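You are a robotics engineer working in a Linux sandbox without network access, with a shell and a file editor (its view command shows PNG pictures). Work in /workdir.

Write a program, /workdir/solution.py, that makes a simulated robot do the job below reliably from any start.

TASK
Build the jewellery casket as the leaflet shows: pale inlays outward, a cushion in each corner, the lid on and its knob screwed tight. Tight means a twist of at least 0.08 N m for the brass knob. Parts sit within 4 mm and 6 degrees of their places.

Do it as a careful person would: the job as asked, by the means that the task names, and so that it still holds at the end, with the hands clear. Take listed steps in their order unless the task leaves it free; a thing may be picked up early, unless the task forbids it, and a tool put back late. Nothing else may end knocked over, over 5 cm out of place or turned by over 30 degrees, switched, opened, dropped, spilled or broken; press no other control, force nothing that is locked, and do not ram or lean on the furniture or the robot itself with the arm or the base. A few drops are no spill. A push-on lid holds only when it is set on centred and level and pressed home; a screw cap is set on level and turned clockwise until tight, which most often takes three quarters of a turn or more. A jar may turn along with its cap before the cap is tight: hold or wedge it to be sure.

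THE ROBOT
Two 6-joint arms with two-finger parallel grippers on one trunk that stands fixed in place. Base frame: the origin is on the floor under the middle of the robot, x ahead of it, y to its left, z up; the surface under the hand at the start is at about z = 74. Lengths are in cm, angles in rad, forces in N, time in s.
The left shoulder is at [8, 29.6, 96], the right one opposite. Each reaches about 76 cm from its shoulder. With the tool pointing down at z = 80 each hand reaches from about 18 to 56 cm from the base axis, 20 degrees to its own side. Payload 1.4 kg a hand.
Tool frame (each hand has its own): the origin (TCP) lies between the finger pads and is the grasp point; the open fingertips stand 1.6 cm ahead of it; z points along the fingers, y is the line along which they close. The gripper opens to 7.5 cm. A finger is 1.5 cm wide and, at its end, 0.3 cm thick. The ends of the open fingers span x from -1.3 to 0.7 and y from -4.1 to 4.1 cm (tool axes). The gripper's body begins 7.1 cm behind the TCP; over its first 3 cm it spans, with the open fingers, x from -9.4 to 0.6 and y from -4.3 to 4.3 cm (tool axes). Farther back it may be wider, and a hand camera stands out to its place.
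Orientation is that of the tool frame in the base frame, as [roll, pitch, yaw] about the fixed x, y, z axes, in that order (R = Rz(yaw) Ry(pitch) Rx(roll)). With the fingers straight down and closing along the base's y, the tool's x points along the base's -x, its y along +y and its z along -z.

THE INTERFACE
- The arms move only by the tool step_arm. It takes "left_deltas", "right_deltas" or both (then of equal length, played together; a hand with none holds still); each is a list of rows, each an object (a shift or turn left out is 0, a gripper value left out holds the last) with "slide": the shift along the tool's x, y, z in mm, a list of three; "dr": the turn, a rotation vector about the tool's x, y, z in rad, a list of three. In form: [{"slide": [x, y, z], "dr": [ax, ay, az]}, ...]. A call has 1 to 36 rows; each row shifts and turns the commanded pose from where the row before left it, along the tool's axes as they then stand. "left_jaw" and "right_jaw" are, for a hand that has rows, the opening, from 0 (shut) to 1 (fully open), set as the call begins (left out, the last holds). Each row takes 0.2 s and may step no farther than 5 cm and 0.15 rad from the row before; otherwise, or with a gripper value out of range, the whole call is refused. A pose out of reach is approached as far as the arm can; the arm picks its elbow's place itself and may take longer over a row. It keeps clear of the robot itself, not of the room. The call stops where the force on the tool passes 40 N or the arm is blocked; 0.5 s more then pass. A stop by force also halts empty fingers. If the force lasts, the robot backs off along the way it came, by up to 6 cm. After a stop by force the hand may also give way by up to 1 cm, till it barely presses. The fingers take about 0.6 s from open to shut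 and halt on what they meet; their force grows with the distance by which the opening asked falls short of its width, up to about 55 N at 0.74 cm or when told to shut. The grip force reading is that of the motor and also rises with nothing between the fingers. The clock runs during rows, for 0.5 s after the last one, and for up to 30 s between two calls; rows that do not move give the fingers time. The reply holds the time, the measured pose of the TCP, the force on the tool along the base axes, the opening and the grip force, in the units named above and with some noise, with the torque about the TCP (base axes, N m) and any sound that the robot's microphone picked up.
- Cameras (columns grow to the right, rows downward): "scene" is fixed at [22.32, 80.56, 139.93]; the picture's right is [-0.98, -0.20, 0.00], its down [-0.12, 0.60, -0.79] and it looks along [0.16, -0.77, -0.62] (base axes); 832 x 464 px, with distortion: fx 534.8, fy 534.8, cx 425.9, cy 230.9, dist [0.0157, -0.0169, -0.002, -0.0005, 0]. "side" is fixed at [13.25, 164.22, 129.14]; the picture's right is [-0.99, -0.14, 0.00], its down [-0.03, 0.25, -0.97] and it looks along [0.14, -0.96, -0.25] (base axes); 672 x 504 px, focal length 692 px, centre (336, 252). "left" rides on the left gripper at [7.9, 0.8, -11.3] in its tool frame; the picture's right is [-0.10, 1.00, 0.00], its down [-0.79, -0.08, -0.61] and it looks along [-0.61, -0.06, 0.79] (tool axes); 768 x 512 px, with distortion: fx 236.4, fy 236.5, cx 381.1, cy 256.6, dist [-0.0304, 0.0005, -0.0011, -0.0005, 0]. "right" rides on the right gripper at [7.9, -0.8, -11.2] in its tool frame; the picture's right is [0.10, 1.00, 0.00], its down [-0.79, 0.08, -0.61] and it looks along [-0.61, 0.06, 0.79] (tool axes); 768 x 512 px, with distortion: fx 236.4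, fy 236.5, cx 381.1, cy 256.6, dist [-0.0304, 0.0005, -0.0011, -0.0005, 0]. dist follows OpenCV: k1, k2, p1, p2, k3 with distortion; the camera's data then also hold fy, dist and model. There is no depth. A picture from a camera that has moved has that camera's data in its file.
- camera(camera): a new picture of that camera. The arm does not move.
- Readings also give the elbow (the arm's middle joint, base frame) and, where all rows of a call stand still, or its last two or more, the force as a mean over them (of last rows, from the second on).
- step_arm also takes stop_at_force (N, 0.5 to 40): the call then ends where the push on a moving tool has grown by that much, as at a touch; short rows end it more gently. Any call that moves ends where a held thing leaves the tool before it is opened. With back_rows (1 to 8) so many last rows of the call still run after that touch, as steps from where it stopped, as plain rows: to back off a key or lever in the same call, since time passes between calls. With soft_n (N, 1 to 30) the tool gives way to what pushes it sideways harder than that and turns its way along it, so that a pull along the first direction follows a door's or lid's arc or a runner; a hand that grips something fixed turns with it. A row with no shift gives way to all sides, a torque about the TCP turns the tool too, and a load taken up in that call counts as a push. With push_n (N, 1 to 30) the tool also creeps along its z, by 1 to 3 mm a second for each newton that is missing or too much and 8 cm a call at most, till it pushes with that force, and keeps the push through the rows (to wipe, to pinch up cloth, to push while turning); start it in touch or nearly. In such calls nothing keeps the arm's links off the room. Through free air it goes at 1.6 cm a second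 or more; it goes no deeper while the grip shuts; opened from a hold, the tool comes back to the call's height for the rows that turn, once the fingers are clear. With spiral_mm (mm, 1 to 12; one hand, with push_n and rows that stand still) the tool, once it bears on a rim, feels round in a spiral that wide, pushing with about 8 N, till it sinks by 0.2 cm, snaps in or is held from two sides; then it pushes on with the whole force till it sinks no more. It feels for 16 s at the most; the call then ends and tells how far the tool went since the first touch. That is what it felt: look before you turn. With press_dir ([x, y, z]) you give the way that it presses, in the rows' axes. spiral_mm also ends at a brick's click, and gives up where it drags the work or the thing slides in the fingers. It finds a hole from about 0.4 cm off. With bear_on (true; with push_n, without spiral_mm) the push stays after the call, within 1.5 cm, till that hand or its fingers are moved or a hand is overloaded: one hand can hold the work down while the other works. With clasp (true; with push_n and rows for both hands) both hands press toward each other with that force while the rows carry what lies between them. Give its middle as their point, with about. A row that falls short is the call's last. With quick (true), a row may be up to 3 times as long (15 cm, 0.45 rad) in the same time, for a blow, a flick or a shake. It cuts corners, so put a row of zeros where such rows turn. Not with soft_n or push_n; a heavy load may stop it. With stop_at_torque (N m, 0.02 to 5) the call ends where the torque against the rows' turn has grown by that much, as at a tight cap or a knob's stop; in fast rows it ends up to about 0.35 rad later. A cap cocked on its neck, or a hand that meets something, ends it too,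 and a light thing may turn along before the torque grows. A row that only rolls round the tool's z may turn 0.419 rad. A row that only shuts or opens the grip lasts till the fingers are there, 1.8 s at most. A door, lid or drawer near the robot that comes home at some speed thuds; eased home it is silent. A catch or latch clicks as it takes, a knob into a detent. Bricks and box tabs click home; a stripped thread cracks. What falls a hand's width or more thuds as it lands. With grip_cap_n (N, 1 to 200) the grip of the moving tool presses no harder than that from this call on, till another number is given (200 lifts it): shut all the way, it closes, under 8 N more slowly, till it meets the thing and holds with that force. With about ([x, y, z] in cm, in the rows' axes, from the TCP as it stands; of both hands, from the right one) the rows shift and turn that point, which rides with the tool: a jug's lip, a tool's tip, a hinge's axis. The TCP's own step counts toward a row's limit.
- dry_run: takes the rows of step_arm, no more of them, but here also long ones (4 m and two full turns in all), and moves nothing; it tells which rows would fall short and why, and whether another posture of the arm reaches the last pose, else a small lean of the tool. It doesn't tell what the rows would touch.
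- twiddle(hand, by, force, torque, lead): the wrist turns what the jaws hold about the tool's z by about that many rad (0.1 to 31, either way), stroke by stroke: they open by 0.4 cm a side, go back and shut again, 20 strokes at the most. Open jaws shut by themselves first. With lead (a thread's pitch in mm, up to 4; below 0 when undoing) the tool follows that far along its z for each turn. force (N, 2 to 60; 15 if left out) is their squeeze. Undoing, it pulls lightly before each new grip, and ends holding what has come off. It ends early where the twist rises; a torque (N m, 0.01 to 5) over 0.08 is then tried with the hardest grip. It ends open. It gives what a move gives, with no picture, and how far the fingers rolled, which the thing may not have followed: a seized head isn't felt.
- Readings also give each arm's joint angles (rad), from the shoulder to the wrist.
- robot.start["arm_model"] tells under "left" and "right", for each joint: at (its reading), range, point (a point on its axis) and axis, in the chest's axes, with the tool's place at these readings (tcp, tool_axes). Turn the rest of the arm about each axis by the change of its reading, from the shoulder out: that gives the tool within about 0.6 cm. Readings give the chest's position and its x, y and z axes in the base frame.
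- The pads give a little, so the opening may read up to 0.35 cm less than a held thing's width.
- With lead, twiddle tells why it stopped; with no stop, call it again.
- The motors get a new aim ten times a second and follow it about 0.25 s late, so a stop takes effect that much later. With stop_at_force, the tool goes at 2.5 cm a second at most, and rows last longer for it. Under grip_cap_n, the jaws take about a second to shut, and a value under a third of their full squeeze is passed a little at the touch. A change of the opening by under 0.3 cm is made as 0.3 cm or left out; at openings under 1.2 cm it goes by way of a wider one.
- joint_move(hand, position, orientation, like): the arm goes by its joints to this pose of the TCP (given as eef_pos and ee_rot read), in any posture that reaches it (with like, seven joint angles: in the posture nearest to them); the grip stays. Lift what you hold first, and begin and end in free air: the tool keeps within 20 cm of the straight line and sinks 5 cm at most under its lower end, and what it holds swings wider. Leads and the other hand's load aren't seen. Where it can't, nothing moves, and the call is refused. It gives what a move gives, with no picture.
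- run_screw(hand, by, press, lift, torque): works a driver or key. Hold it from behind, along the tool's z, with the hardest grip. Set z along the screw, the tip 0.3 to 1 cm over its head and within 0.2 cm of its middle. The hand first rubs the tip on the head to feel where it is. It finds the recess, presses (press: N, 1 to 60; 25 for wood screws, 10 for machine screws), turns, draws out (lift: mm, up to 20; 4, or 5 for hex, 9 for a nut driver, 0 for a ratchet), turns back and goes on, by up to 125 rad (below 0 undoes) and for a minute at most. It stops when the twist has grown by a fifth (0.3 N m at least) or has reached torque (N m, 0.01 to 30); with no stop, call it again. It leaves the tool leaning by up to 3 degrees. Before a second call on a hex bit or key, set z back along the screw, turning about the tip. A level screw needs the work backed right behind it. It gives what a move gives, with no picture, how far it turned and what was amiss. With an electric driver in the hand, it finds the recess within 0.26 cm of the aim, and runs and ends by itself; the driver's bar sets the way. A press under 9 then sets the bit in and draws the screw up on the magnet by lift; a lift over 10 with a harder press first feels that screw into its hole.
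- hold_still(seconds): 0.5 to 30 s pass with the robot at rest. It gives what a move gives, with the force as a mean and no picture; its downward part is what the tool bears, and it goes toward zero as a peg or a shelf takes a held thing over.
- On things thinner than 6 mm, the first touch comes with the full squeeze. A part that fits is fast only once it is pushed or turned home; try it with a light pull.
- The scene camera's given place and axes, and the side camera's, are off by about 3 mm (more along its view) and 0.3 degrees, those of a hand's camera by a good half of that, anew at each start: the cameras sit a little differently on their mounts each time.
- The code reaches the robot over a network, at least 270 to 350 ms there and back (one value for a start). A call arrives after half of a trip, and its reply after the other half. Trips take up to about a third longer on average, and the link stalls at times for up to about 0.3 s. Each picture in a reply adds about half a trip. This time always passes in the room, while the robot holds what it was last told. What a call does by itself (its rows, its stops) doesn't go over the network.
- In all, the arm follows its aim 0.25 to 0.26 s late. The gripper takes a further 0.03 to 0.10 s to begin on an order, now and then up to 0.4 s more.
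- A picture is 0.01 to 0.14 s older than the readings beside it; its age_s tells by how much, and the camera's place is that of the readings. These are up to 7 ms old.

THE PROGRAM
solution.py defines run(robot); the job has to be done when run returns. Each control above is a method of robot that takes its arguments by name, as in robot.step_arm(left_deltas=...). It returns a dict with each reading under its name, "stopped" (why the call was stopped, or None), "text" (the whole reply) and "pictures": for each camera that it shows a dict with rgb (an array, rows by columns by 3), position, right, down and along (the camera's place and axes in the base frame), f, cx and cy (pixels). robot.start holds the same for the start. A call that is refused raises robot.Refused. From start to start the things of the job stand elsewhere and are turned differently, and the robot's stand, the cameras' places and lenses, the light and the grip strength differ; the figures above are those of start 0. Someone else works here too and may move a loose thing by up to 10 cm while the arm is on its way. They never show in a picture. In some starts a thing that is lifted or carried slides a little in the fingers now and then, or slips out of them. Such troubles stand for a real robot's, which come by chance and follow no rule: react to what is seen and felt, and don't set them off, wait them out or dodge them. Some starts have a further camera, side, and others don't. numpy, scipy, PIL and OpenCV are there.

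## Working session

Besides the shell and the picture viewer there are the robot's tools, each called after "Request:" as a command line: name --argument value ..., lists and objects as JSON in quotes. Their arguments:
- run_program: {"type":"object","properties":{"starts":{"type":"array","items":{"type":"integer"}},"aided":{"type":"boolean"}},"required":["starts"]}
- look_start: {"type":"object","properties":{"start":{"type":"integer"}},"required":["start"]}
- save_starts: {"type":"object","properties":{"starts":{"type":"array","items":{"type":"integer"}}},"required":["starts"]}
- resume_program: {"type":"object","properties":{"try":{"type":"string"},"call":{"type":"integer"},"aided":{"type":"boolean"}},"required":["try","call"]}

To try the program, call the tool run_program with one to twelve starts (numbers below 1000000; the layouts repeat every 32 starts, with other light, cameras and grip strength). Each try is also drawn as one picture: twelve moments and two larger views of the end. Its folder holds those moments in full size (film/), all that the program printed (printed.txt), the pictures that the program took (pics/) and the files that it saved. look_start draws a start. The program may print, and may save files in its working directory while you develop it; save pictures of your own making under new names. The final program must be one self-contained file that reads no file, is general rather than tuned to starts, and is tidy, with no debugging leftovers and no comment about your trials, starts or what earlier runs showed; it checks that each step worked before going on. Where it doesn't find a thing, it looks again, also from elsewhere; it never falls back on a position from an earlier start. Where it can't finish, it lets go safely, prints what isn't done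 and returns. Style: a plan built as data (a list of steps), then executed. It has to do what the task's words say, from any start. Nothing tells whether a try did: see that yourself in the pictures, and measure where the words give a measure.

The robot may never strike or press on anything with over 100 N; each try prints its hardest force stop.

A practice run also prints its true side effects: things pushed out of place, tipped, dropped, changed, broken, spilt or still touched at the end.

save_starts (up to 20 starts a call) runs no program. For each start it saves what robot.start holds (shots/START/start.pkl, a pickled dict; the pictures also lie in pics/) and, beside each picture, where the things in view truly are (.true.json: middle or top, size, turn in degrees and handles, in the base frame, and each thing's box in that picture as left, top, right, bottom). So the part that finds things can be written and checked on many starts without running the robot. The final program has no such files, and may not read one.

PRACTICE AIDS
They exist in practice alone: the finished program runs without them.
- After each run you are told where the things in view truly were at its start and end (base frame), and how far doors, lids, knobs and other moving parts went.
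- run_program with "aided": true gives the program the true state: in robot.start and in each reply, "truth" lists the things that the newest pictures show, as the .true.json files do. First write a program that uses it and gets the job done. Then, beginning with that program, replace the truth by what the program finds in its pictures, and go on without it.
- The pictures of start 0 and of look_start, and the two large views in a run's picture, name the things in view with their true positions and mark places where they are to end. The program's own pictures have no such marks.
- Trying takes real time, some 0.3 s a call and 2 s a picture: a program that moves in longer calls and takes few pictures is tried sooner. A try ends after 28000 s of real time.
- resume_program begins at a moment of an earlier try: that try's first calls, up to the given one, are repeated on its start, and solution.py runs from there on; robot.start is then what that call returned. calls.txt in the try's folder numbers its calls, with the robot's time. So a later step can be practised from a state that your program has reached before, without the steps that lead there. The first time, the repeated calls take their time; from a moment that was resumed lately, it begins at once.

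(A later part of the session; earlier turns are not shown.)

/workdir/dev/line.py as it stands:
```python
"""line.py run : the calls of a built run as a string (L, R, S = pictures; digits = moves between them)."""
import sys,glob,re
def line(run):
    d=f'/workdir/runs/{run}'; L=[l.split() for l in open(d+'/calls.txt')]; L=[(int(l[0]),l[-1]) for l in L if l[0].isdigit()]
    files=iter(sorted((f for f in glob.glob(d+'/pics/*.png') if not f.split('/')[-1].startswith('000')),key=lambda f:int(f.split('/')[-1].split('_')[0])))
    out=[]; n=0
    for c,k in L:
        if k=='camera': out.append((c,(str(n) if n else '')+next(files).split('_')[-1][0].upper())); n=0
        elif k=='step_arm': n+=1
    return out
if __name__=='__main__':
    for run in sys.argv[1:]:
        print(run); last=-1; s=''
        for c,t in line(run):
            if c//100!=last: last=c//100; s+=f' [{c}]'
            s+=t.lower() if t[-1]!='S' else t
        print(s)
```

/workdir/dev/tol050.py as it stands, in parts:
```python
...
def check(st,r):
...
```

Request:
run_program --starts '[9025,9035,9038,9042,9044,9047,9048,9051,9053,9054]'

```text
start 9025: the program ran to its end; ended at 4621 s after 2974 calls; force stops 0; side effects: none; picture: runs/054_start9025/film.png
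truly, at the start (base frame, cm): corner post middle [36.8, -2.2, 78.2], turned -112.0 degrees; corner post middle [43.9, 2.9, 78.2], turned 85.0 degrees; corner post middle [33.8, 5.3, 77.1], turned 161.0 degrees; corner post middle [36.7, -35.6, 78.2], turned -97.0 degrees; long side panel middle [63.4, 14.5, 77.6], turned -90.0 degrees; long side panel middle [59.1, 14.5, 77.6], turned -90.0 degrees; short end panel middle [54.8, 14.5, 77.6], turned -90.0 degrees; short end panel middle [50.5, 14.5, 77.6], turned -90.0 degrees; long divider middle [46.2, 14.5, 76.8], turned -90.0 degrees; cross divider middle [41.9, 14.5, 76.8], turned -90.0 degrees; cross divider middle [37.6, 14.5, 76.8], turned -90.0 degrees; red velvet cushion middle [46.2, -36.5, 76.5], turned -164.0 degrees; red velvet cushion middle [32.5, -12.9, 76.0], turned 152.0 degrees; red velvet cushion middle [43.3, -44.8, 76.5], turned 92.0 degrees; red velvet cushion middle [36.7, -42.2, 76.5], turned -38.0 degrees; casket lid middle [58.7, -35.0, 77.5], turned -90.0 degrees
truly, at the end (base frame, cm): corner post middle [47.6, -16.8, 78.6], turned 179.0 degrees; corner post middle [59.2, -1.1, 78.6], turned -1.0 degrees; corner post middle [47.9, -0.8, 78.6], turned 89.0 degrees; corner post middle [58.8, -17.1, 78.6], turned -92.0 degrees; long side panel middle [59.0, -9.0, 79.2], turned 89.0 degrees; long side panel middle [47.7, -8.7, 79.2], turned -92.0 degrees; short end panel middle [53.5, -0.9, 79.2], turned 179.0 degrees; short end panel middle [53.1, -17.0, 79.2], turned -1.0 degrees; long divider middle [53.4, -8.9, 78.4], turned -91.0 degrees; cross divider middle [53.3, -11.5, 78.4], turned -1.0 degrees; cross divider middle [53.4, -6.3, 78.4], turned -1.0 degrees; red velvet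 cushion middle [56.1, -3.7, 78.1], turned 178.0 degrees; red velvet cushion middle [55.8, -14.2, 78.1], turned 178.0 degrees; red velvet cushion middle [50.5, -3.7, 78.1], turned 87.0 degrees; red velvet cushion middle [50.6, -14.1, 78.1], turned -91.0 degrees; casket lid middle [56.1, -5.8, 82.7], turned -117.0 degrees
Setback in "fit long panel": the long panel does not go in.
Setback in "fit short panel": the short panel does not go in.
Setback in "fit short panel": the short panel does not go in.
Setback in "tighten knob": the fingers did not close on the knob.
Setback in "tighten knob": the fingers did not close on the knob.
Setback in "tighten knob": the fingers did not close on the knob.
Setback in "tighten knob": the fingers did not close on the knob.
Setback in "tighten knob": the fingers did not close on the knob.
Setback in "tighten knob": the fingers did not close on the knob.
Setback in "tighten knob": the fingers did not close on the knob.
Setback in "tighten knob": the fingers did not close on the knob.
Setback in "tighten knob": the fingers did not close on the knob.
Setback in "tighten knob": the fingers did not close on the knob.
Stopped, since the fingers did not close on the knob. Not done: tighten knob, fit lid with knob, push_back mat

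start 9035: the program ran to its end; ended at 2133 s after 1273 calls; force stops 0; side effects: none; picture: runs/054_start9035/film.png
truly, at the start (base frame, cm): corner post middle [55.7, 32.9, 78.2], turned 66.0 degrees; corner post middle [62.1, -12.4, 78.2], turned 172.0 degrees; corner post middle [45.1, -7.8, 78.2], turned -41.0 degrees; corner post middle [40.2, -32.8, 78.2], turned 73.0 degrees; long side panel middle [63.4, 24.5, 77.6], turned -90.0 degrees; long side panel middle [59.1, 24.5, 77.6], turned -90.0 degrees; short end panel middle [54.8, 24.5, 77.6], turned -90.0 degrees; short end panel middle [50.5, 24.5, 77.6], turned -90.0 degrees; long divider middle [46.2, 24.5, 76.8], turned -90.0 degrees; cross divider middle [41.9, 24.5, 76.8], turned -90.0 degrees; cross divider middle [37.6, 24.5, 76.8], turned -90.0 degrees; red velvet cushion middle [34.7, -5.0, 76.5], turned 88.0 degrees; red velvet cushion middle [47.8, -39.3, 75.9], turned -75.0 degrees; red velvet cushion middle [37.1, -27.1, 76.5], turned -69.0 degrees; red velvet cushion middle [41.1, -39.0, 76.0], turned -171.0 degrees; casket lid middle [58.7, -25.0, 77.5], turned -90.0 degrees
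truly, at the end (base frame, cm): corner post middle [59.4, 8.3, 78.6], turned 1.0 degrees; corner post middle [48.0, 8.2, 78.6], turned 91.0 degrees; corner post middle [59.6, -7.7, 78.6], turned -90.0 degrees; corner post middle [48.3, -7.8, 78.6], turned -179.0 degrees; long side panel middle [48.1, 0.2, 79.2], turned -89.0 degrees; long side panel middle [59.5, 0.3, 79.2], turned 91.0 degrees; short end panel middle [53.8, 8.3, 79.2], turned -179.0 degrees; short end panel middle [53.9, -7.8, 79.2], turned 0.0 degrees; long divider middle [53.9, 0.3, 78.4], turned -89.0 degrees; cross divider middle [53.9, -2.3, 78.4], turned 1.0 degrees; cross divider middle [53.9, 2.9, 78.4], turned 1.0 degrees; red velvet cushion middle [56.4, 5.5, 78.1], turned 0.0 degrees; red velvet cushion middle [51.2, 5.4, 78.1], turned -89.0 degrees; red velvet cushion middle [51.1, -5.2, 78.1], turned -1.0 degrees; red velvet cushion middle [56.5, -5.0, 78.1], turned -90.0 degrees; casket lid middle [53.8, 0.3, 82.1], turned -91.0 degrees

start 9038: the program ran to its end; ended at 1780 s after 1047 calls; force stops 0; side effects: none; picture: runs/054_start9038/film.png
truly, at the start (base frame, cm): corner post middle [44.3, 20.6, 78.2], turned -76.0 degrees; corner post middle [47.8, 21.6, 78.2], turned -11.0 degrees; corner post middle [28.8, 25.3, 77.1], turned 175.0 degrees; corner post middle [30.4, 16.1, 78.2], turned 98.0 degrees; long side panel middle [58.4, 29.5, 77.6], turned -90.0 degrees; long side panel middle [54.1, 29.5, 77.6], turned -90.0 degrees; short end panel middle [49.8, 29.5, 77.6], turned -90.0 degrees; short end panel middle [45.5, 29.5, 77.6], turned -90.0 degrees; long divider middle [41.2, 29.5, 76.8], turned -90.0 degrees; cross divider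 middle [36.9, 29.5, 76.8], turned -90.0 degrees; cross divider middle [32.6, 29.5, 76.8], turned -90.0 degrees; red velvet cushion middle [32.2, -16.2, 76.5], turned -122.0 degrees; red velvet cushion middle [41.0, -29.0, 76.5], turned -170.0 degrees; red velvet cushion middle [28.8, -5.6, 76.3], turned -13.0 degrees; red velvet cushion middle [28.7, -25.5, 76.2], turned -1.0 degrees; casket lid middle [53.7, -20.0, 77.5], turned -90.0 degrees
truly, at the end (base frame, cm): corner post middle [42.2, -2.6, 78.6], turned -179.0 degrees; corner post middle [53.4, 13.5, 78.6], turned 0.0 degrees; corner post middle [53.5, -2.5, 78.6], turned -89.0 degrees; corner post middle [42.2, 13.4, 78.6], turned 90.0 degrees; long side panel middle [42.2, 5.4, 79.2], turned -90.0 degrees; long side panel middle [53.4, 5.5, 79.2], turned 90.0 degrees; short end panel middle [47.9, -2.5, 79.2], turned 0.0 degrees; short end panel middle [47.8, 13.5, 79.2], turned -180.0 degrees; long divider middle [47.8, 5.4, 78.4], turned -89.0 degrees; cross divider middle [47.8, 8.1, 78.4], turned 1.0 degrees; cross divider middle [47.9, 2.9, 78.4], turned 1.0 degrees; red velvet cushion middle [50.5, 10.6, 78.1], turned 177.0 degrees; red velvet cushion middle [50.8, 0.1, 78.1], turned -93.0 degrees; red velvet cushion middle [44.9, 10.7, 78.1], turned 92.0 degrees; red velvet cushion middle [45.1, 0.0, 78.1], turned 92.0 degrees; casket lid middle [47.8, 5.4, 82.1], turned -90.0 degrees
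Setback in "fit knob": no knob is found that a hand can bring to its place.
Setback in "fit knob": no knob is found that a hand can bring to its place.
Setback in "fit knob": no knob is found that a hand can bring to its place.
Setback in "fit knob": no knob is found that a hand can bring to its place.
Setback in "fit knob": no knob is found that a hand can bring to its place.
Stopped, since no knob is found that a hand can bring to its place. Not done: fit knob, tighten knob, fit lid with knob, push_back mat

start 9042: the program ran to its end; ended at 2079 s after 1165 calls; force stops 0; side effects: none; picture: runs/054_start9042/film.png
truly, at the start (base frame, cm): corner post middle [37.4, -31.7, 77.1], turned -155.0 degrees; corner post middle [38.7, 3.5, 77.1], turned -103.0 degrees; corner post middle [37.3, -10.9, 77.1], turned -57.0 degrees; corner post middle [46.4, 6.3, 78.2], turned -150.0 degrees; long side panel middle [68.4, 14.5, 77.6], turned -90.0 degrees; long side panel middle [64.1, 14.5, 77.6], turned -90.0 degrees; short end panel middle [59.8, 14.5, 77.6], turned -90.0 degrees; short end panel middle [55.5, 14.5, 77.6], turned -90.0 degrees; long divider middle [51.2, 14.5, 76.8], turned -90.0 degrees; cross divider middle [46.9, 14.5, 76.8], turned -90.0 degrees; cross divider middle [42.6, 14.5, 76.8], turned -90.0 degrees; red velvet cushion middle [44.8, -38.0, 76.5], turned -22.0 degrees; red velvet cushion middle [51.9, -43.1, 76.5], turned 171.0 degrees; red velvet cushion middle [42.9, -27.5, 76.5], turned 14.0 degrees; red velvet cushion middle [37.5, -46.8, 75.9], turned -5.0 degrees; casket lid middle [63.7, -35.0, 77.5], turned -90.0 degrees
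truly, at the end (base frame, cm): corner post middle [53.0, -1.0, 78.6], turned 88.0 degrees; corner post middle [63.9, -17.2, 78.6], turned -92.0 degrees; corner post middle [64.3, -1.2, 78.6], turned 0.0 degrees; corner post middle [52.7, -17.0, 78.6], turned 179.0 degrees; long side panel middle [52.8, -9.0, 79.2], turned -91.0 degrees; long side panel middle [64.2, -9.2, 79.2], turned 89.0 degrees; short end panel middle [58.3, -17.1, 79.2], turned -1.0 degrees; short end panel middle [58.6, -1.1, 79.2], turned 179.0 degrees; long divider middle [58.5, -9.0, 78.4], turned -91.0 degrees; cross divider middle [58.4, -11.6, 78.4], turned -1.0 degrees; cross divider middle [58.5, -6.5, 78.4], turned -1.0 degrees; red velvet cushion middle [55.7, -14.4, 78.1], turned 90.0 degrees; red velvet cushion middle [60.9, -14.3, 78.1], turned -91.0 degrees; red velvet cushion middle [61.0, -3.8, 78.1], turned -89.0 degrees; red velvet cushion middle [55.6, -3.8, 78.1], turned -90.0 degrees; casket lid middle [58.6, -9.1, 82.1], turned -93.0 degrees
Setback in "secure post": the post is not where it was seen.

start 9044: the program ran to its end; ended at 986 s after 462 calls; force stops 0; side effects: none; picture: runs/054_start9044/film.png
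truly, at the start (base frame, cm): corner post middle [70.9, 18.6, 74.9], turned -21.0 degrees; corner post middle [33.5, -16.9, 77.1], turned 123.0 degrees; corner post middle [43.8, -0.5, 78.2], turned -165.0 degrees; corner post middle [45.4, 4.1, 78.2], turned -66.0 degrees; long side panel middle [63.4, 14.5, 77.6], turned -90.0 degrees; long side panel middle [59.1, 14.5, 77.6], turned -90.0 degrees; short end panel middle [54.8, 14.5, 77.6], turned -90.0 degrees; short end panel middle [50.5, 14.5, 77.6], turned -90.0 degrees; long divider middle [46.2, 14.5, 76.8], turned -90.0 degrees; cross divider middle [41.9, 14.5, 76.8], turned -90.0 degrees; cross divider middle [37.6, 14.5, 76.8], turned -90.0 degrees; red velvet cushion middle [40.5, -23.4, 76.5], turned 143.0 degrees; red velvet cushion middle [42.1, -46.1, 76.5], turned -128.0 degrees; red velvet cushion middle [33.7, -7.7, 76.3], turned -80.0 degrees; red velvet cushion middle [41.9, -30.6, 76.5], turned -85.0 degrees; casket lid middle [58.7, -35.0, 77.5], turned -90.0 degrees
truly, at the end (base frame, cm): corner post middle [70.9, 18.6, 74.9], turned -21.0 degrees; corner post middle [48.1, -1.4, 78.6], turned 88.0 degrees; corner post middle [47.7, -17.3, 78.6], turned 179.0 degrees; corner post middle [58.9, -17.6, 78.6], turned -92.0 degrees; long side panel middle [62.5, 14.8, 77.6], turned -91.0 degrees; long side panel middle [58.2, 14.9, 77.6], turned -91.0 degrees; short end panel middle [53.9, 15.0, 77.6], turned -92.0 degrees; short end panel middle [49.6, 15.1, 77.6], turned -92.0 degrees; long divider middle [45.3, 15.2, 76.8], turned -91.0 degrees; cross divider middle [41.0, 15.4, 76.8], turned -91.0 degrees; cross divider middle [36.7, 15.5, 76.8], turned -91.0 degrees; red velvet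 cushion middle [38.7, -22.5, 76.5], turned 142.0 degrees; red velvet cushion middle [39.8, -45.3, 76.5], turned -129.0 degrees; red velvet cushion middle [37.6, 4.6, 76.5], turned -175.0 degrees; red velvet cushion middle [39.9, -29.7, 76.5], turned -86.0 degrees; casket lid middle [56.6, -34.6, 77.5], turned -91.0 degrees
Setback in "fit post": no post is found that a hand can bring to its place.
Setback in "fit post": no post is found that a hand can bring to its place.
Setback in "fit post": no post is found that a hand can bring to its place.
Setback in "fit post": no post is found that a hand can bring to its place.
Setback in "fit post": no post is found that a hand can bring to its place.
Stopped, since no post is found that a hand can bring to its place. Not done: fit post, review post, fit long panel, fit short panel, fit long divider, fit cross divider, fit cushion, square cushion, fit lid, fit knob, tighten knob, fit lid with knob, push_back mat

start 9047: the program ran to its end; ended at 2020 s after 1181 calls; force stops 0; side effects: none; picture: runs/054_start9047/film.png
truly, at the start (base frame, cm): corner post middle [51.2, 19.8, 78.2], turned 178.0 degrees; corner post middle [32.3, -13.5, 77.1], turned -35.0 degrees; corner post middle [32.7, 8.6, 77.1], turned 54.0 degrees; corner post middle [46.5, -33.5, 77.1], turned 2.0 degrees; long side panel middle [63.4, 29.5, 77.6], turned -90.0 degrees; long side panel middle [59.1, 29.5, 77.6], turned -90.0 degrees; short end panel middle [54.8, 29.5, 77.6], turned -90.0 degrees; short end panel middle [50.5, 29.5, 77.6], turned -90.0 degrees; long divider middle [46.2, 29.5, 76.8], turned -90.0 degrees; cross divider middle [41.9, 29.5, 76.8], turned -90.0 degrees; cross divider middle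 [37.6, 29.5, 76.8], turned -90.0 degrees; red velvet cushion middle [47.3, -25.4, 76.5], turned -17.0 degrees; red velvet cushion middle [43.6, -2.7, 76.5], turned 11.0 degrees; red velvet cushion middle [44.8, -8.8, 76.5], turned -89.0 degrees; red velvet cushion middle [36.6, -31.4, 76.5], turned 81.0 degrees; casket lid middle [58.7, -20.0, 77.5], turned -90.0 degrees
truly, at the end (base frame, cm): corner post middle [48.2, 12.9, 78.6], turned 88.0 degrees; corner post middle [59.1, -3.4, 78.6], turned -92.0 degrees; corner post middle [59.5, 12.6, 78.6], turned -1.0 degrees; corner post middle [47.7, -3.1, 78.6], turned 179.0 degrees; long side panel middle [47.9, 5.0, 79.2], turned -92.0 degrees; long side panel middle [59.3, 4.6, 79.2], turned 88.0 degrees; short end panel middle [53.4, -3.3, 79.2], turned -2.0 degrees; short end panel middle [53.9, 12.7, 79.2], turned 178.0 degrees; long divider middle [53.6, 4.7, 78.4], turned -92.0 degrees; cross divider middle [53.7, 7.4, 78.4], turned -2.0 degrees; cross divider middle [53.5, 2.2, 78.4], turned -2.0 degrees; red velvet cushion middle [50.6, -0.5, 78.1], turned -3.0 degrees; red velvet cushion middle [56.4, 9.9, 78.1], turned -88.0 degrees; red velvet cushion middle [56.4, -0.6, 78.1], turned -91.0 degrees; red velvet cushion middle [50.9, 10.1, 78.1], turned 0.0 degrees; casket lid middle [53.6, 4.7, 82.1], turned -94.0 degrees
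Setback in "secure post": the post does not go in.

start 9048: the program ran to its end; ended at 2615 s after 1550 calls; force stops 0; side effects: none; picture: runs/054_start9048/film.png
truly, at the start (base frame, cm): corner post middle [24.7, -0.4, 78.2], turned -163.0 degrees; corner post middle [18.0, -0.1, 77.1], turned -57.0 degrees; corner post middle [25.9, -12.9, 78.2], turned 175.0 degrees; corner post middle [28.8, 24.4, 78.2], turned -178.0 degrees; long side panel middle [48.4, 34.5, 77.6], turned -90.0 degrees; long side panel middle [44.1, 34.5, 77.6], turned -90.0 degrees; short end panel middle [39.8, 34.5, 77.6], turned -90.0 degrees; short end panel middle [35.5, 34.5, 77.6], turned -90.0 degrees; long divider middle [31.2, 34.5, 76.8], turned -90.0 degrees; cross divider middle [26.9, 34.5, 76.8], turned -90.0 degrees; cross divider middle [22.6, 34.5, 76.8], turned -90.0 degrees; red velvet cushion middle [21.0, -26.3, 76.5], turned 148.0 degrees; red velvet cushion middle [28.9, -29.4, 75.4], turned -115.0 degrees; red velvet cushion middle [19.6, 5.0, 76.5], turned 91.0 degrees; red velvet cushion middle [18.5, -6.3, 76.2], turned -155.0 degrees; casket lid middle [43.7, -15.0, 77.5], turned -90.0 degrees
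truly, at the end (base frame, cm): corner post middle [47.5, 1.8, 78.6], turned -91.0 degrees; corner post middle [36.4, 17.9, 78.6], turned 89.0 degrees; corner post middle [36.2, 1.9, 78.6], turned 179.0 degrees; corner post middle [47.7, 17.8, 78.6], turned 0.0 degrees; long side panel middle [36.2, 10.0, 79.2], turned -91.0 degrees; long side panel middle [47.6, 9.8, 79.2], turned 89.0 degrees; short end panel middle [41.8, 1.8, 79.2], turned -1.0 degrees; short end panel middle [42.1, 17.9, 79.2], turned 179.0 degrees; long divider middle [41.9, 9.9, 78.4], turned -91.0 degrees; cross divider middle [41.9, 7.3, 78.4], turned -1.0 degrees; cross divider middle [42.0, 12.5, 78.4], turned -1.0 degrees; red velvet cushion middle [44.7, 4.9, 78.1], turned -179.0 degrees; red velvet cushion middle [39.1, 15.3, 78.1], turned 90.0 degrees; red velvet cushion middle [39.1, 4.6, 78.1], turned 92.0 degrees; red velvet cushion middle [44.4, 15.2, 78.1], turned 90.0 degrees; casket lid middle [41.9, 9.9, 82.1], turned -93.0 degrees
Setback in "secure post": the post is not where it was seen.
Setback in "secure post": the right arm was stopped: out of reach.
Setback in "fit cushion": the cushion is not where it was seen.

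start 9051: the program ran to its end; ended at 1852 s after 1092 calls; force stops 0; side effects: none; picture: runs/054_start9051/film.png
truly, at the start (base frame, cm): corner post middle [56.3, 15.0, 78.2], turned 17.0 degrees; corner post middle [53.4, 23.5, 78.2], turned 150.0 degrees; corner post middle [23.8, 8.0, 77.1], turned 18.0 degrees; corner post middle [47.6, -28.7, 74.9], turned -86.0 degrees; long side panel middle [53.4, 34.5, 77.6], turned -90.0 degrees; long side panel middle [49.1, 34.5, 77.6], turned -90.0 degrees; short end panel middle [44.8, 34.5, 77.6], turned -90.0 degrees; short end panel middle [40.5, 34.5, 77.6], turned -90.0 degrees; long divider middle [36.2, 34.5, 76.8], turned -90.0 degrees; cross divider middle [31.9, 34.5, 76.8], turned -90.0 degrees; cross divider middle [27.6, 34.5, 76.8], turned -90.0 degrees; red velvet cushion middle [37.5, -7.4, 76.5], turned -117.0 degrees; red velvet cushion middle [30.7, -25.7, 76.5], turned 112.0 degrees; red velvet cushion middle [36.7, -17.9, 76.5], turned 139.0 degrees; red velvet cushion middle [26.1, -2.0, 76.5], turned 18.0 degrees; casket lid middle [48.7, -15.0, 77.5], turned -90.0 degrees
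truly, at the end (base frame, cm): corner post middle [50.6, 2.0, 78.6], turned -90.0 degrees; corner post middle [39.4, 18.1, 78.6], turned 91.0 degrees; corner post middle [50.6, 18.0, 78.6], turned 1.0 degrees; corner post middle [39.3, 2.1, 78.6], turned -179.0 degrees; long side panel middle [50.7, 10.0, 79.2], turned 90.0 degrees; long side panel middle [39.3, 10.1, 79.2], turned -91.0 degrees; short end panel middle [45.0, 2.0, 79.2], turned -1.0 degrees; short end panel middle [45.0, 18.0, 79.2], turned 179.0 degrees; long divider middle [45.0, 10.0, 78.4], turned -90.0 degrees; cross divider middle [45.0, 7.4, 78.4], turned -1.0 degrees; cross divider middle [45.1, 12.6, 78.4], turned -1.0 degrees; red velvet cushion middle [48.0, 4.7, 78.1], turned -91.0 degrees; red velvet cushion middle [42.3, 4.7, 78.1], turned 93.0 degrees; red velvet cushion middle [47.8, 15.4, 78.1], turned 90.0 degrees; red velvet cushion middle [42.0, 15.4, 78.1], turned -86.0 degrees; casket lid middle [45.0, 10.0, 82.1], turned -92.0 degrees
Setback in "fit cushion": the cushion is not where it was seen.

start 9053: the program ran to its end; ended at 2091 s after 1226 calls; force stops 0; side effects: none; picture: runs/054_start9053/film.png
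truly, at the start (base frame, cm): corner post middle [46.3, -18.8, 78.2], turned -1.0 degrees; corner post middle [61.7, 18.2, 78.2], turned 74.0 degrees; corner post middle [45.3, 17.0, 78.2], turned -161.0 degrees; corner post middle [32.2, -17.6, 77.1], turned 34.0 degrees; long side panel middle [63.4, 29.5, 77.6], turned -90.0 degrees; long side panel middle [59.1, 29.5, 77.6], turned -90.0 degrees; short end panel middle [54.8, 29.5, 77.6], turned -90.0 degrees; short end panel middle [50.5, 29.5, 77.6], turned -90.0 degrees; long divider middle [46.2, 29.5, 76.8], turned -90.0 degrees; cross divider middle [41.9, 29.5, 76.8], turned -90.0 degrees; cross divider middle [37.6, 29.5, 76.8], turned -90.0 degrees; red velvet cushion middle [33.8, 7.6, 76.3], turned 103.0 degrees; red velvet cushion middle [39.9, -7.9, 76.5], turned 110.0 degrees; red velvet cushion middle [37.6, -18.8, 76.5], turned 29.0 degrees; red velvet cushion middle [42.5, -33.1, 76.1], turned -95.0 degrees; casket lid middle [58.7, -20.0, 77.5], turned -90.0 degrees
truly, at the end (base frame, cm): corner post middle [59.3, -3.3, 78.6], turned -91.0 degrees; corner post middle [59.6, 12.7, 78.6], turned -1.0 degrees; corner post middle [48.3, 12.9, 78.6], turned 89.0 degrees; corner post middle [48.0, -3.1, 78.6], turned -180.0 degrees; long side panel middle [48.1, 4.9, 79.2], turned -91.0 degrees; long side panel middle [59.5, 4.7, 79.2], turned 89.0 degrees; short end panel middle [53.6, -3.2, 79.2], turned -1.0 degrees; short end panel middle [53.9, 12.8, 79.2], turned 179.0 degrees; long divider middle [53.7, 4.8, 78.4], turned -91.0 degrees; cross divider middle [53.7, 2.2, 78.4], turned -1.0 degrees; cross divider middle [53.7, 7.4, 78.4], turned -1.0 degrees; red velvet cushion middle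 [56.7, -0.6, 78.1], turned -2.0 degrees; red velvet cushion middle [51.2, 10.1, 78.1], turned -1.0 degrees; red velvet cushion middle [56.4, 9.8, 78.1], turned 0.0 degrees; red velvet cushion middle [51.1, -0.2, 78.1], turned -1.0 degrees; casket lid middle [53.8, 4.8, 82.1], turned -93.0 degrees
Setback in "secure post": the post is not where it was seen.

start 9054: the program ran to its end; ended at 2005 s after 1144 calls; force stops 0; side effects: none; picture: runs/054_start9054/film.png
truly, at the start (base frame, cm): corner post middle [46.0, 21.7, 78.2], turned -56.0 degrees; corner post middle [34.3, 19.3, 78.2], turned -69.0 degrees; corner post middle [56.1, 17.1, 78.2], turned -172.0 degrees; corner post middle [41.0, -8.0, 78.2], turned -163.0 degrees; long side panel middle [58.4, 29.5, 77.6], turned -90.0 degrees; long side panel middle [54.1, 29.5, 77.6], turned -90.0 degrees; short end panel middle [49.8, 29.5, 77.6], turned -90.0 degrees; short end panel middle [45.5, 29.5, 77.6], turned -90.0 degrees; long divider middle [41.2, 29.5, 76.8], turned -90.0 degrees; cross divider middle [36.9, 29.5, 76.8], turned -90.0 degrees; cross divider middle [32.6, 29.5, 76.8], turned -90.0 degrees; red velvet cushion middle [31.2, -17.4, 76.5], turned 46.0 degrees; red velvet cushion middle [42.1, -17.8, 76.5], turned 150.0 degrees; red velvet cushion middle [27.3, 5.8, 75.4], turned -176.0 degrees; red velvet cushion middle [40.1, -33.3, 76.1], turned 115.0 degrees; casket lid middle [53.7, -20.0, 77.5], turned -90.0 degrees
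truly, at the end (base frame, cm): corner post middle [53.9, 13.2, 78.6], turned 1.0 degrees; corner post middle [53.9, -2.8, 78.6], turned -90.0 degrees; corner post middle [42.5, 13.1, 78.6], turned 90.0 degrees; corner post middle [42.7, -2.9, 78.6], turned -179.0 degrees; long side panel middle [42.6, 5.2, 79.2], turned -90.0 degrees; long side panel middle [53.9, 5.1, 79.2], turned 90.0 degrees; short end panel middle [48.2, -2.8, 79.2], turned 0.0 degrees; short end panel middle [48.3, 13.2, 79.2], turned -180.0 degrees; long divider middle [48.3, 5.2, 78.4], turned -90.0 degrees; cross divider middle [48.3, 2.6, 78.4], turned 0.0 degrees; cross divider middle [48.2, 7.8, 78.4], turned 0.0 degrees; red velvet cushion middle [45.3, 10.5, 78.1], turned -93.0 degrees; red velvet cushion middle [51.0, 0.1, 78.1], turned 179.0 degrees; red velvet cushion middle [50.7, 10.5, 78.1], turned 3.0 degrees; red velvet cushion middle [45.5, -0.2, 78.1], turned -180.0 degrees; casket lid middle [48.3, 5.2, 82.1], turned -92.0 degrees
```

```bash
cd /workdir/dev && cat > tol054.py <<'E'
from tol050 import check
R={
9035:dict(p=[(59.4,8.3,1),(48,8.2,91),(59.6,-7.7,-90),(48.3,-7.8,-179)],L=[(48.1,.2,-89),(59.5,.3,91)],s=[(53.8,8.3,-179),(53.9,-7.8,0)],d=[(53.9,.3,-89)],x=[(53.9,-2.3,1),(53.9,2.9,1)],c=[(56.4,5.5,0),(51.2,5.4,-89),(51.1,-5.2,-1),(56.5,-5,-90)],l=[(53.8,.3,-91)]),
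9042:dict(p=[(53,-1,88),(63.9,-17.2,-92),(64.3,-1.2,0),(52.7,-17,179)],L=[(52.8,-9,-91),(64.2,-9.2,89)],s=[(58.3,-17.1,-1),(58.6,-1.1,179)],d=[(58.5,-9,-91)],x=[(58.4,-11.6,-1),(58.5,-6.5,-1)],c=[(55.7,-14.4,90),(60.9,-14.3,-91),(61,-3.8,-89),(55.6,-3.8,-90)],l=[(58.6,-9.1,-93)]),
9047:dict(p=[(48.2,12.9,88),(59.1,-3.4,-92),(59.5,12.6,-1),(47.7,-3.1,179)],L=[(47.9,5,-92),(59.3,4.6,88)],s=[(53.4,-3.3,-2),(53.9,12.7,178)],d=[(53.6,4.7,-92)],x=[(53.7,7.4,-2),(53.5,2.2,-2)],c=[(50.6,-.5,-3),(56.4,9.9,-88),(56.4,-.6,-91),(50.9,10.1,0)],l=[(53.6,4.7,-94)]),
9048:dict(p=[(47.5,1.8,-91),(36.4,17.9,89),(36.2,1.9,179),(47.7,17.8,0)],L=[(36.2,10,-91),(47.6,9.8,89)],s=[(41.8,1.8,-1),(42.1,17.9,179)],d=[(41.9,9.9,-91)],x=[(41.9,7.3,-1),(42,12.5,-1)],c=[(44.7,4.9,-179),(39.1,15.3,90),(39.1,4.6,92),(44.4,15.2,90)],l=[(41.9,9.9,-93)]),
9051:dict(p=[(50.6,2,-90),(39.4,18.1,91),(50.6,18,1),(39.3,2.1,-179)],L=[(50.7,10,90),(39.3,10.1,-91)],s=[(45,2,-1),(45,18,179)],d=[(45,10,-90)],x=[(45,7.4,-1),(45.1,12.6,-1)],c=[(48,4.7,-91),(42.3,4.7,93),(47.8,15.4,90),(42,15.4,-86)],l=[(45,10,-92)]),
9053:dict(p=[(59.3,-3.3,-91),(59.6,12.7,-1),(48.3,12.9,89),(48,-3.1,-180)],L=[(48.1,4.9,-91),(59.5,4.7,89)],s=[(53.6,-3.2,-1),(53.9,12.8,179)],d=[(53.7,4.8,-91)],x=[(53.7,2.2,-1),(53.7,7.4,-1)],c=[(56.7,-.6,-2),(51.2,10.1,-1),(56.4,9.8,0),(51.1,-.2,-1)],l=[(53.8,4.8,-93)]),
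9054:dict(p=[(53.9,13.2,1),(53.9,-2.8,-90),(42.5,13.1,90),(42.7,-2.9,-179)],L=[(42.6,5.2,-90),(53.9,5.1,90)],s=[(48.2,-2.8,0),(48.3,13.2,-180)],d=[(48.3,5.2,-90)],x=[(48.3,2.6,0),(48.2,7.8,0)],c=[(45.3,10.5,-93),(51,.1,179),(50.7,10.5,3),(45.5,-.2,-180)],l=[(48.3,5.2,-92)]),
}
for st,r in R.items(): check(st,r)
E
python tol054.py; cd ..; python - <<'E'
import cv2,numpy as np,glob
T=[]
num=lambda f:int(f.split('/')[-1].split('_')[0])
for s in (9025,9038,9044):
    fs=sorted(glob.glob(f'runs/054_start{s}/pics/*_scene.png'),key=num)
    for f in (fs[0],fs[-3]):
        im=cv2.resize(cv2.imread(f),(760,424)); im=(255*(im/255.)**0.8).astype(np.uint8); cv2.putText(im,f'{s} {num(f)}',(3,16),0,0.6,(0,255,255),2); T.append(im)
cv2.imwrite('v/a.png',np.vstack([np.hstack(T[i:i+2]) for i in range(0,6,2)]))
T=[]
for s in (9035,9042,9047,9048,9051,9053,9054):
    f=sorted(glob.glob(f'runs/054_start{s}/film/*.png'))[-1]; im=cv2.resize(cv2.imread(f),(500,280)); cv2.putText(im,str(s),(3,16),0,0.6,(0,255,255),2); T.append(im)
T+=[0*T[0]]*2
cv2.imwrite('v/b.png',np.vstack([np.hstack(T[i:i+3]) for i in range(0,9,3)]))
E
python dev/line.py 054_start9035 054_start9042 054_start9047 054_start9048 054_start9051 054_start9053 054_start9054 >/dev/null; grep -n "def find_loose" -A48 src/find.py
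```

```text
9035 yaw  0.6 p:1.4mm/0.6 L:1.3mm/0.4 s:0.8mm/0.6 d:0.9mm/0.4 x:1.2mm/0.4 c:2.0mm/1.6 l:0.6mm/1.6
9042 yaw -1.1 p:0.7mm/1.1 L:1.3mm/0.1 s:0.3mm/0.1 d:1.0mm/0.1 x:1.0mm/0.1 c:3.3mm/2.1 l:1.2mm/1.9
9047 yaw -1.7 p:1.1mm/0.7 L:1.5mm/0.3 s:0.6mm/0.3 d:0.6mm/0.3 x:0.7mm/0.3 c:2.1mm/3.7 l:0.6mm/2.3
9048 yaw -0.8 p:0.7mm/0.8 L:1.5mm/0.2 s:0.7mm/0.2 d:0.5mm/0.2 x:0.5mm/0.2 c:3.7mm/2.8 l:0.5mm/2.2
9051 yaw -0.2 p:0.7mm/1.2 L:1.1mm/0.8 s:0.6mm/0.8 d:0.4mm/0.2 x:1.1mm/0.8 c:3.3mm/4.2 l:0.4mm/1.8
9053 yaw -1.1 p:0.7mm/1.1 L:1.1mm/0.1 s:0.4mm/0.1 d:0.9mm/0.1 x:1.4mm/0.1 c:3.1mm/1.1 l:0.1mm/1.9
9054 yaw  0.1 p:1.4mm/0.9 L:0.9mm/0.1 s:0.8mm/0.1 d:0.6mm/0.1 x:0.6mm/0.1 c:2.8mm/3.1 l:0.6mm/2.1
331:def find_loose(S, views, bodies, name, shape, count):
332-    """Up to so many things of that name that the views show and that are not among the bodies yet."""
333-    sights, found = [(view, clues(view, bodies)) for view in views], []
334-    for T, score in islice(candidates(S, sights, bodies, name), 2 * count + 7):
335-        body = Body(name, shape, T)
336-        if score < 0.1 or len(found) >= count and score + 0.8 < found[count - 1][0]:
337-            break
338-        known = bodies + [b for _, b in found]
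339-        refine(S, body, views, known + [body], resting_poses(S, body, known), 1.35)
340-        note('candidate', name, score, body.merit, body.grooves, apply(inv(S), body.middle()), body.T[2, 2], grounded(S, body, known), overlaps(body, known))  # dev
341-        if body.merit > 0.04 and grounded(S, body, known) and not overlaps(body, known):
342-            found = sorted(found + [(score + 2.5 * body.merit, body)], key=lambda f: -f[0])
343-    return [body for _, body in found[:count]]
```

View /workdir/v/a.png

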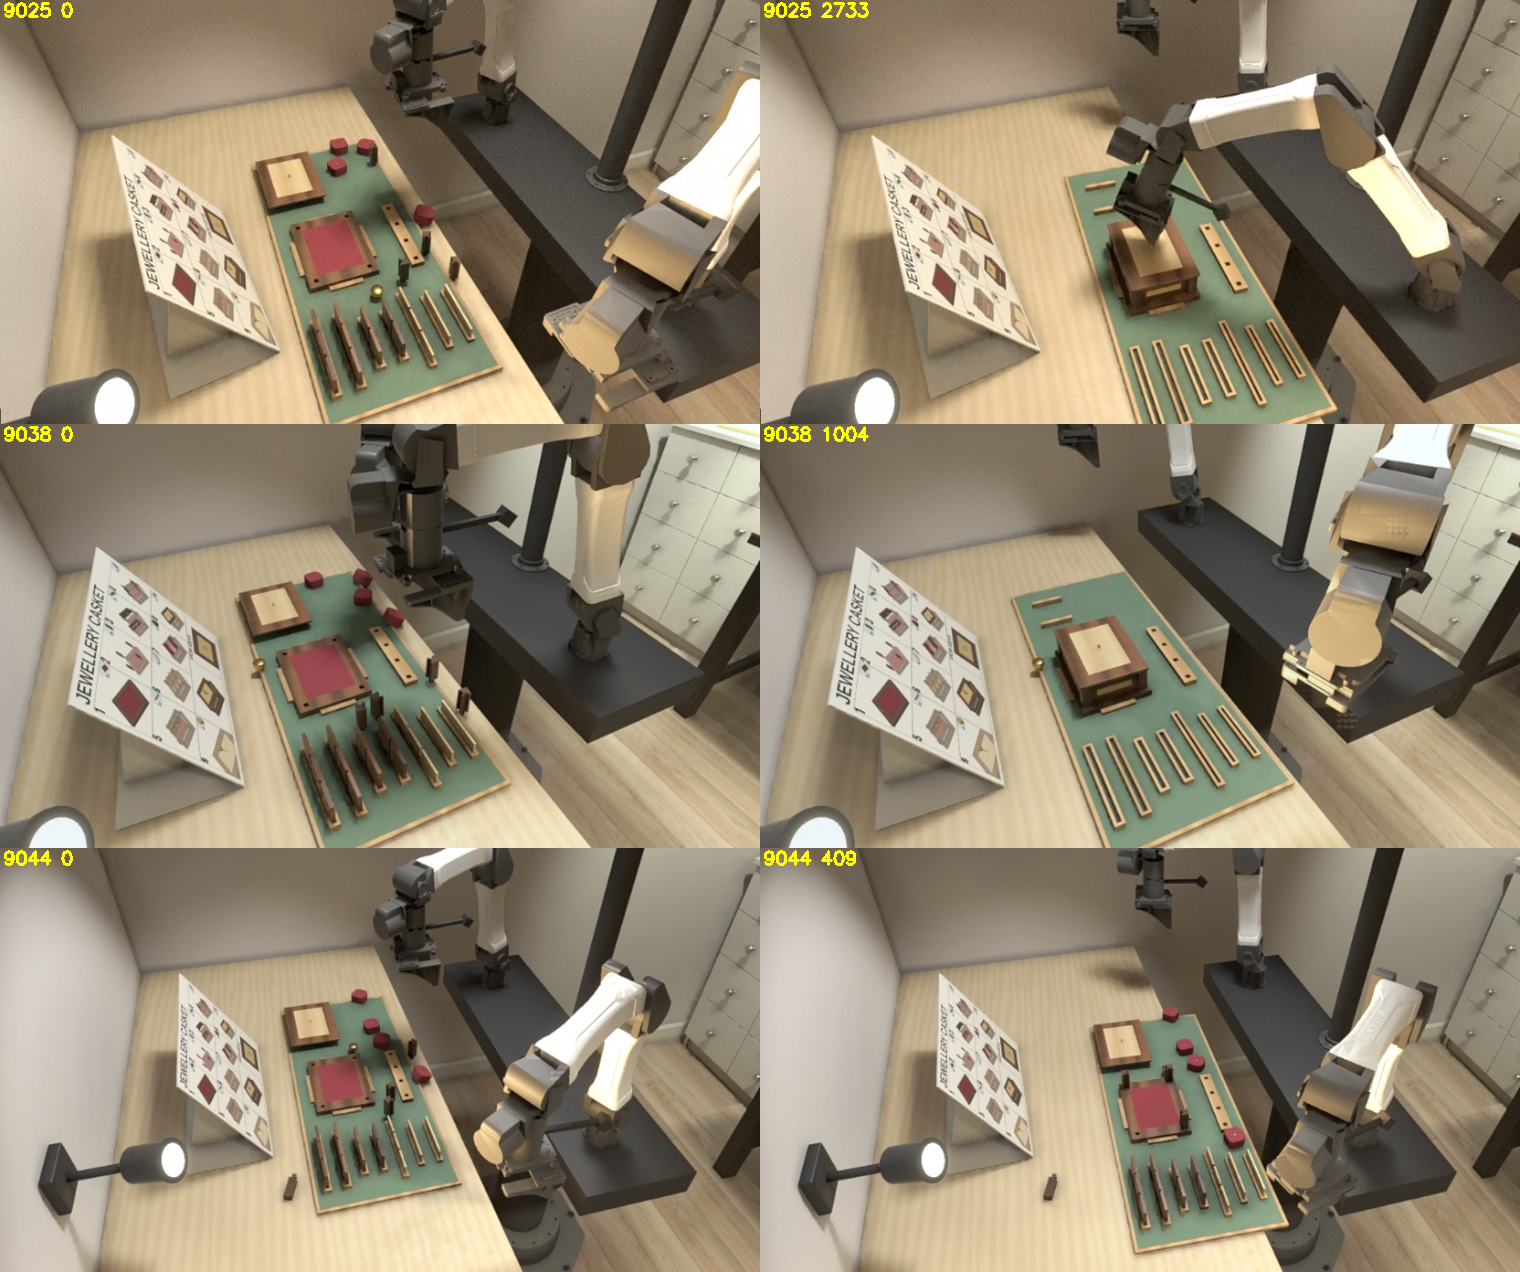

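View /workdir/v/b.png

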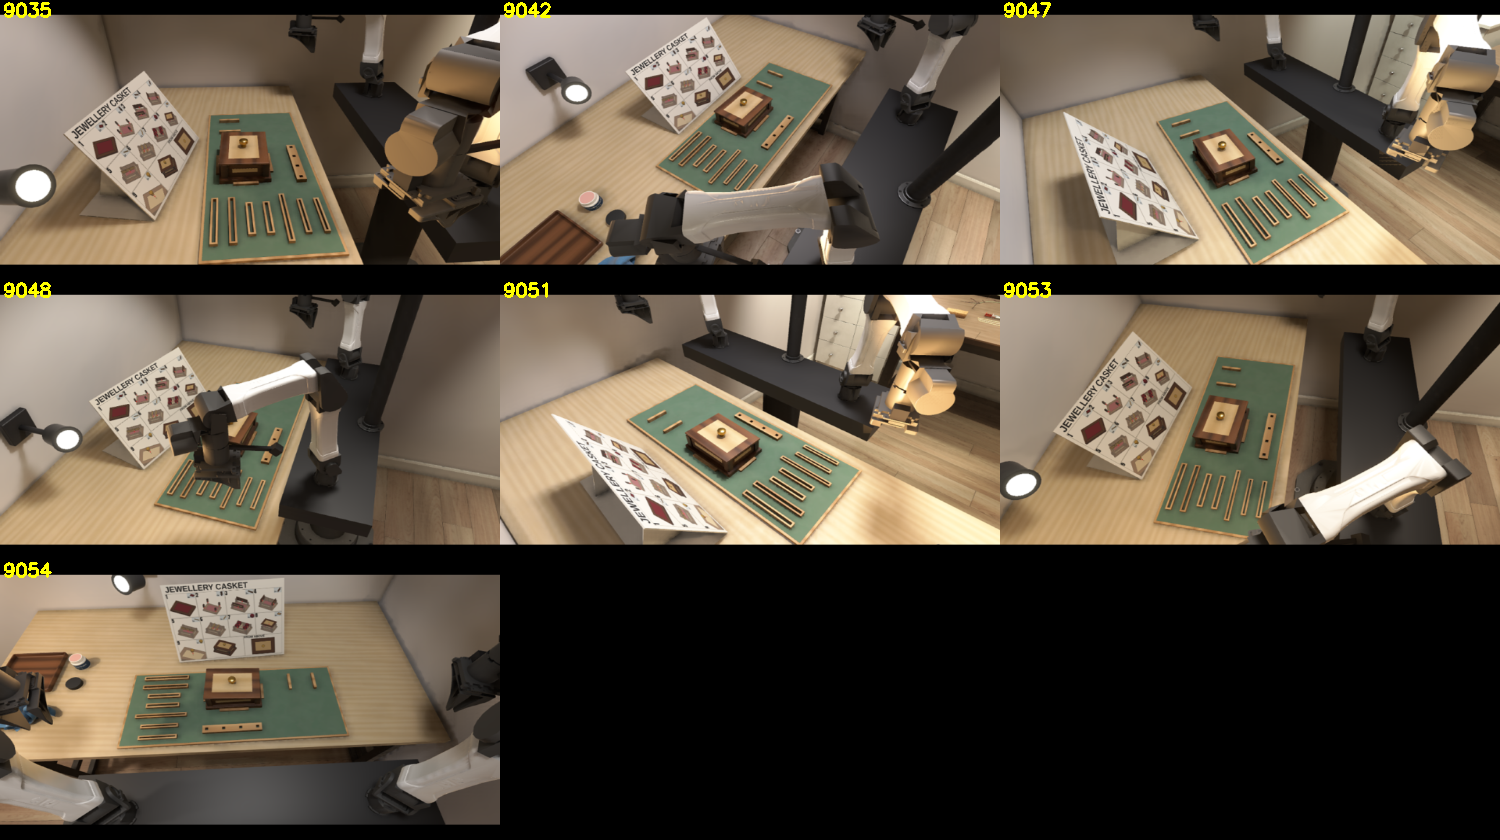

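```bash
cd /workdir && cmp solution.py runs/054_start9035/solution.py && echo same; python - <<'E'
import cv2,numpy as np,glob
num=lambda f:int(f.split('/')[-1].split('_')[0]); T=[]
for s in (9048,9025):
    im=cv2.imread(f'runs/054_start{s}/film.png'); h=im.shape[0]; im=im[int(h*.6):]; T.append(cv2.resize(im,(1300,int(1300*im.shape[0]/im.shape[1]))))
cv2.imwrite('v/a.png',np.vstack(T))
E
```

```text
same
```

View /workdir/v/a.png

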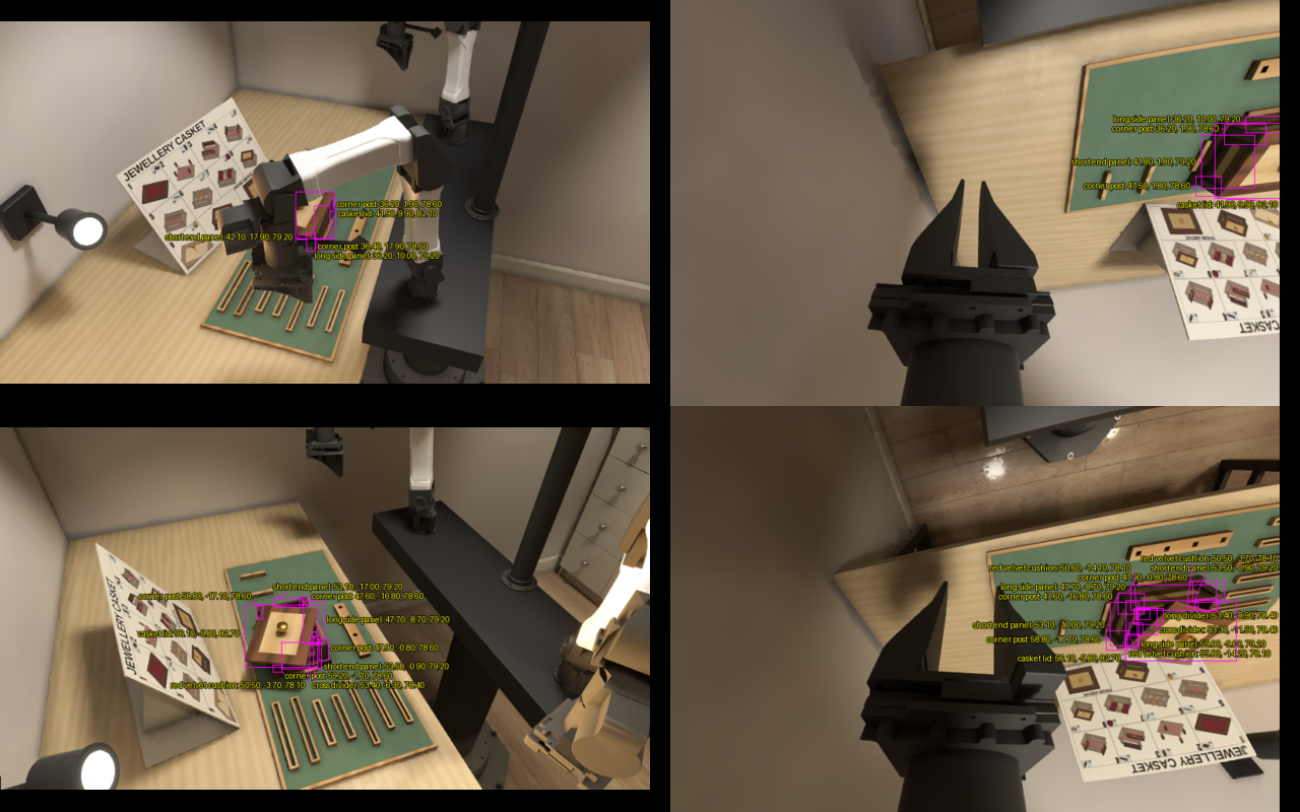

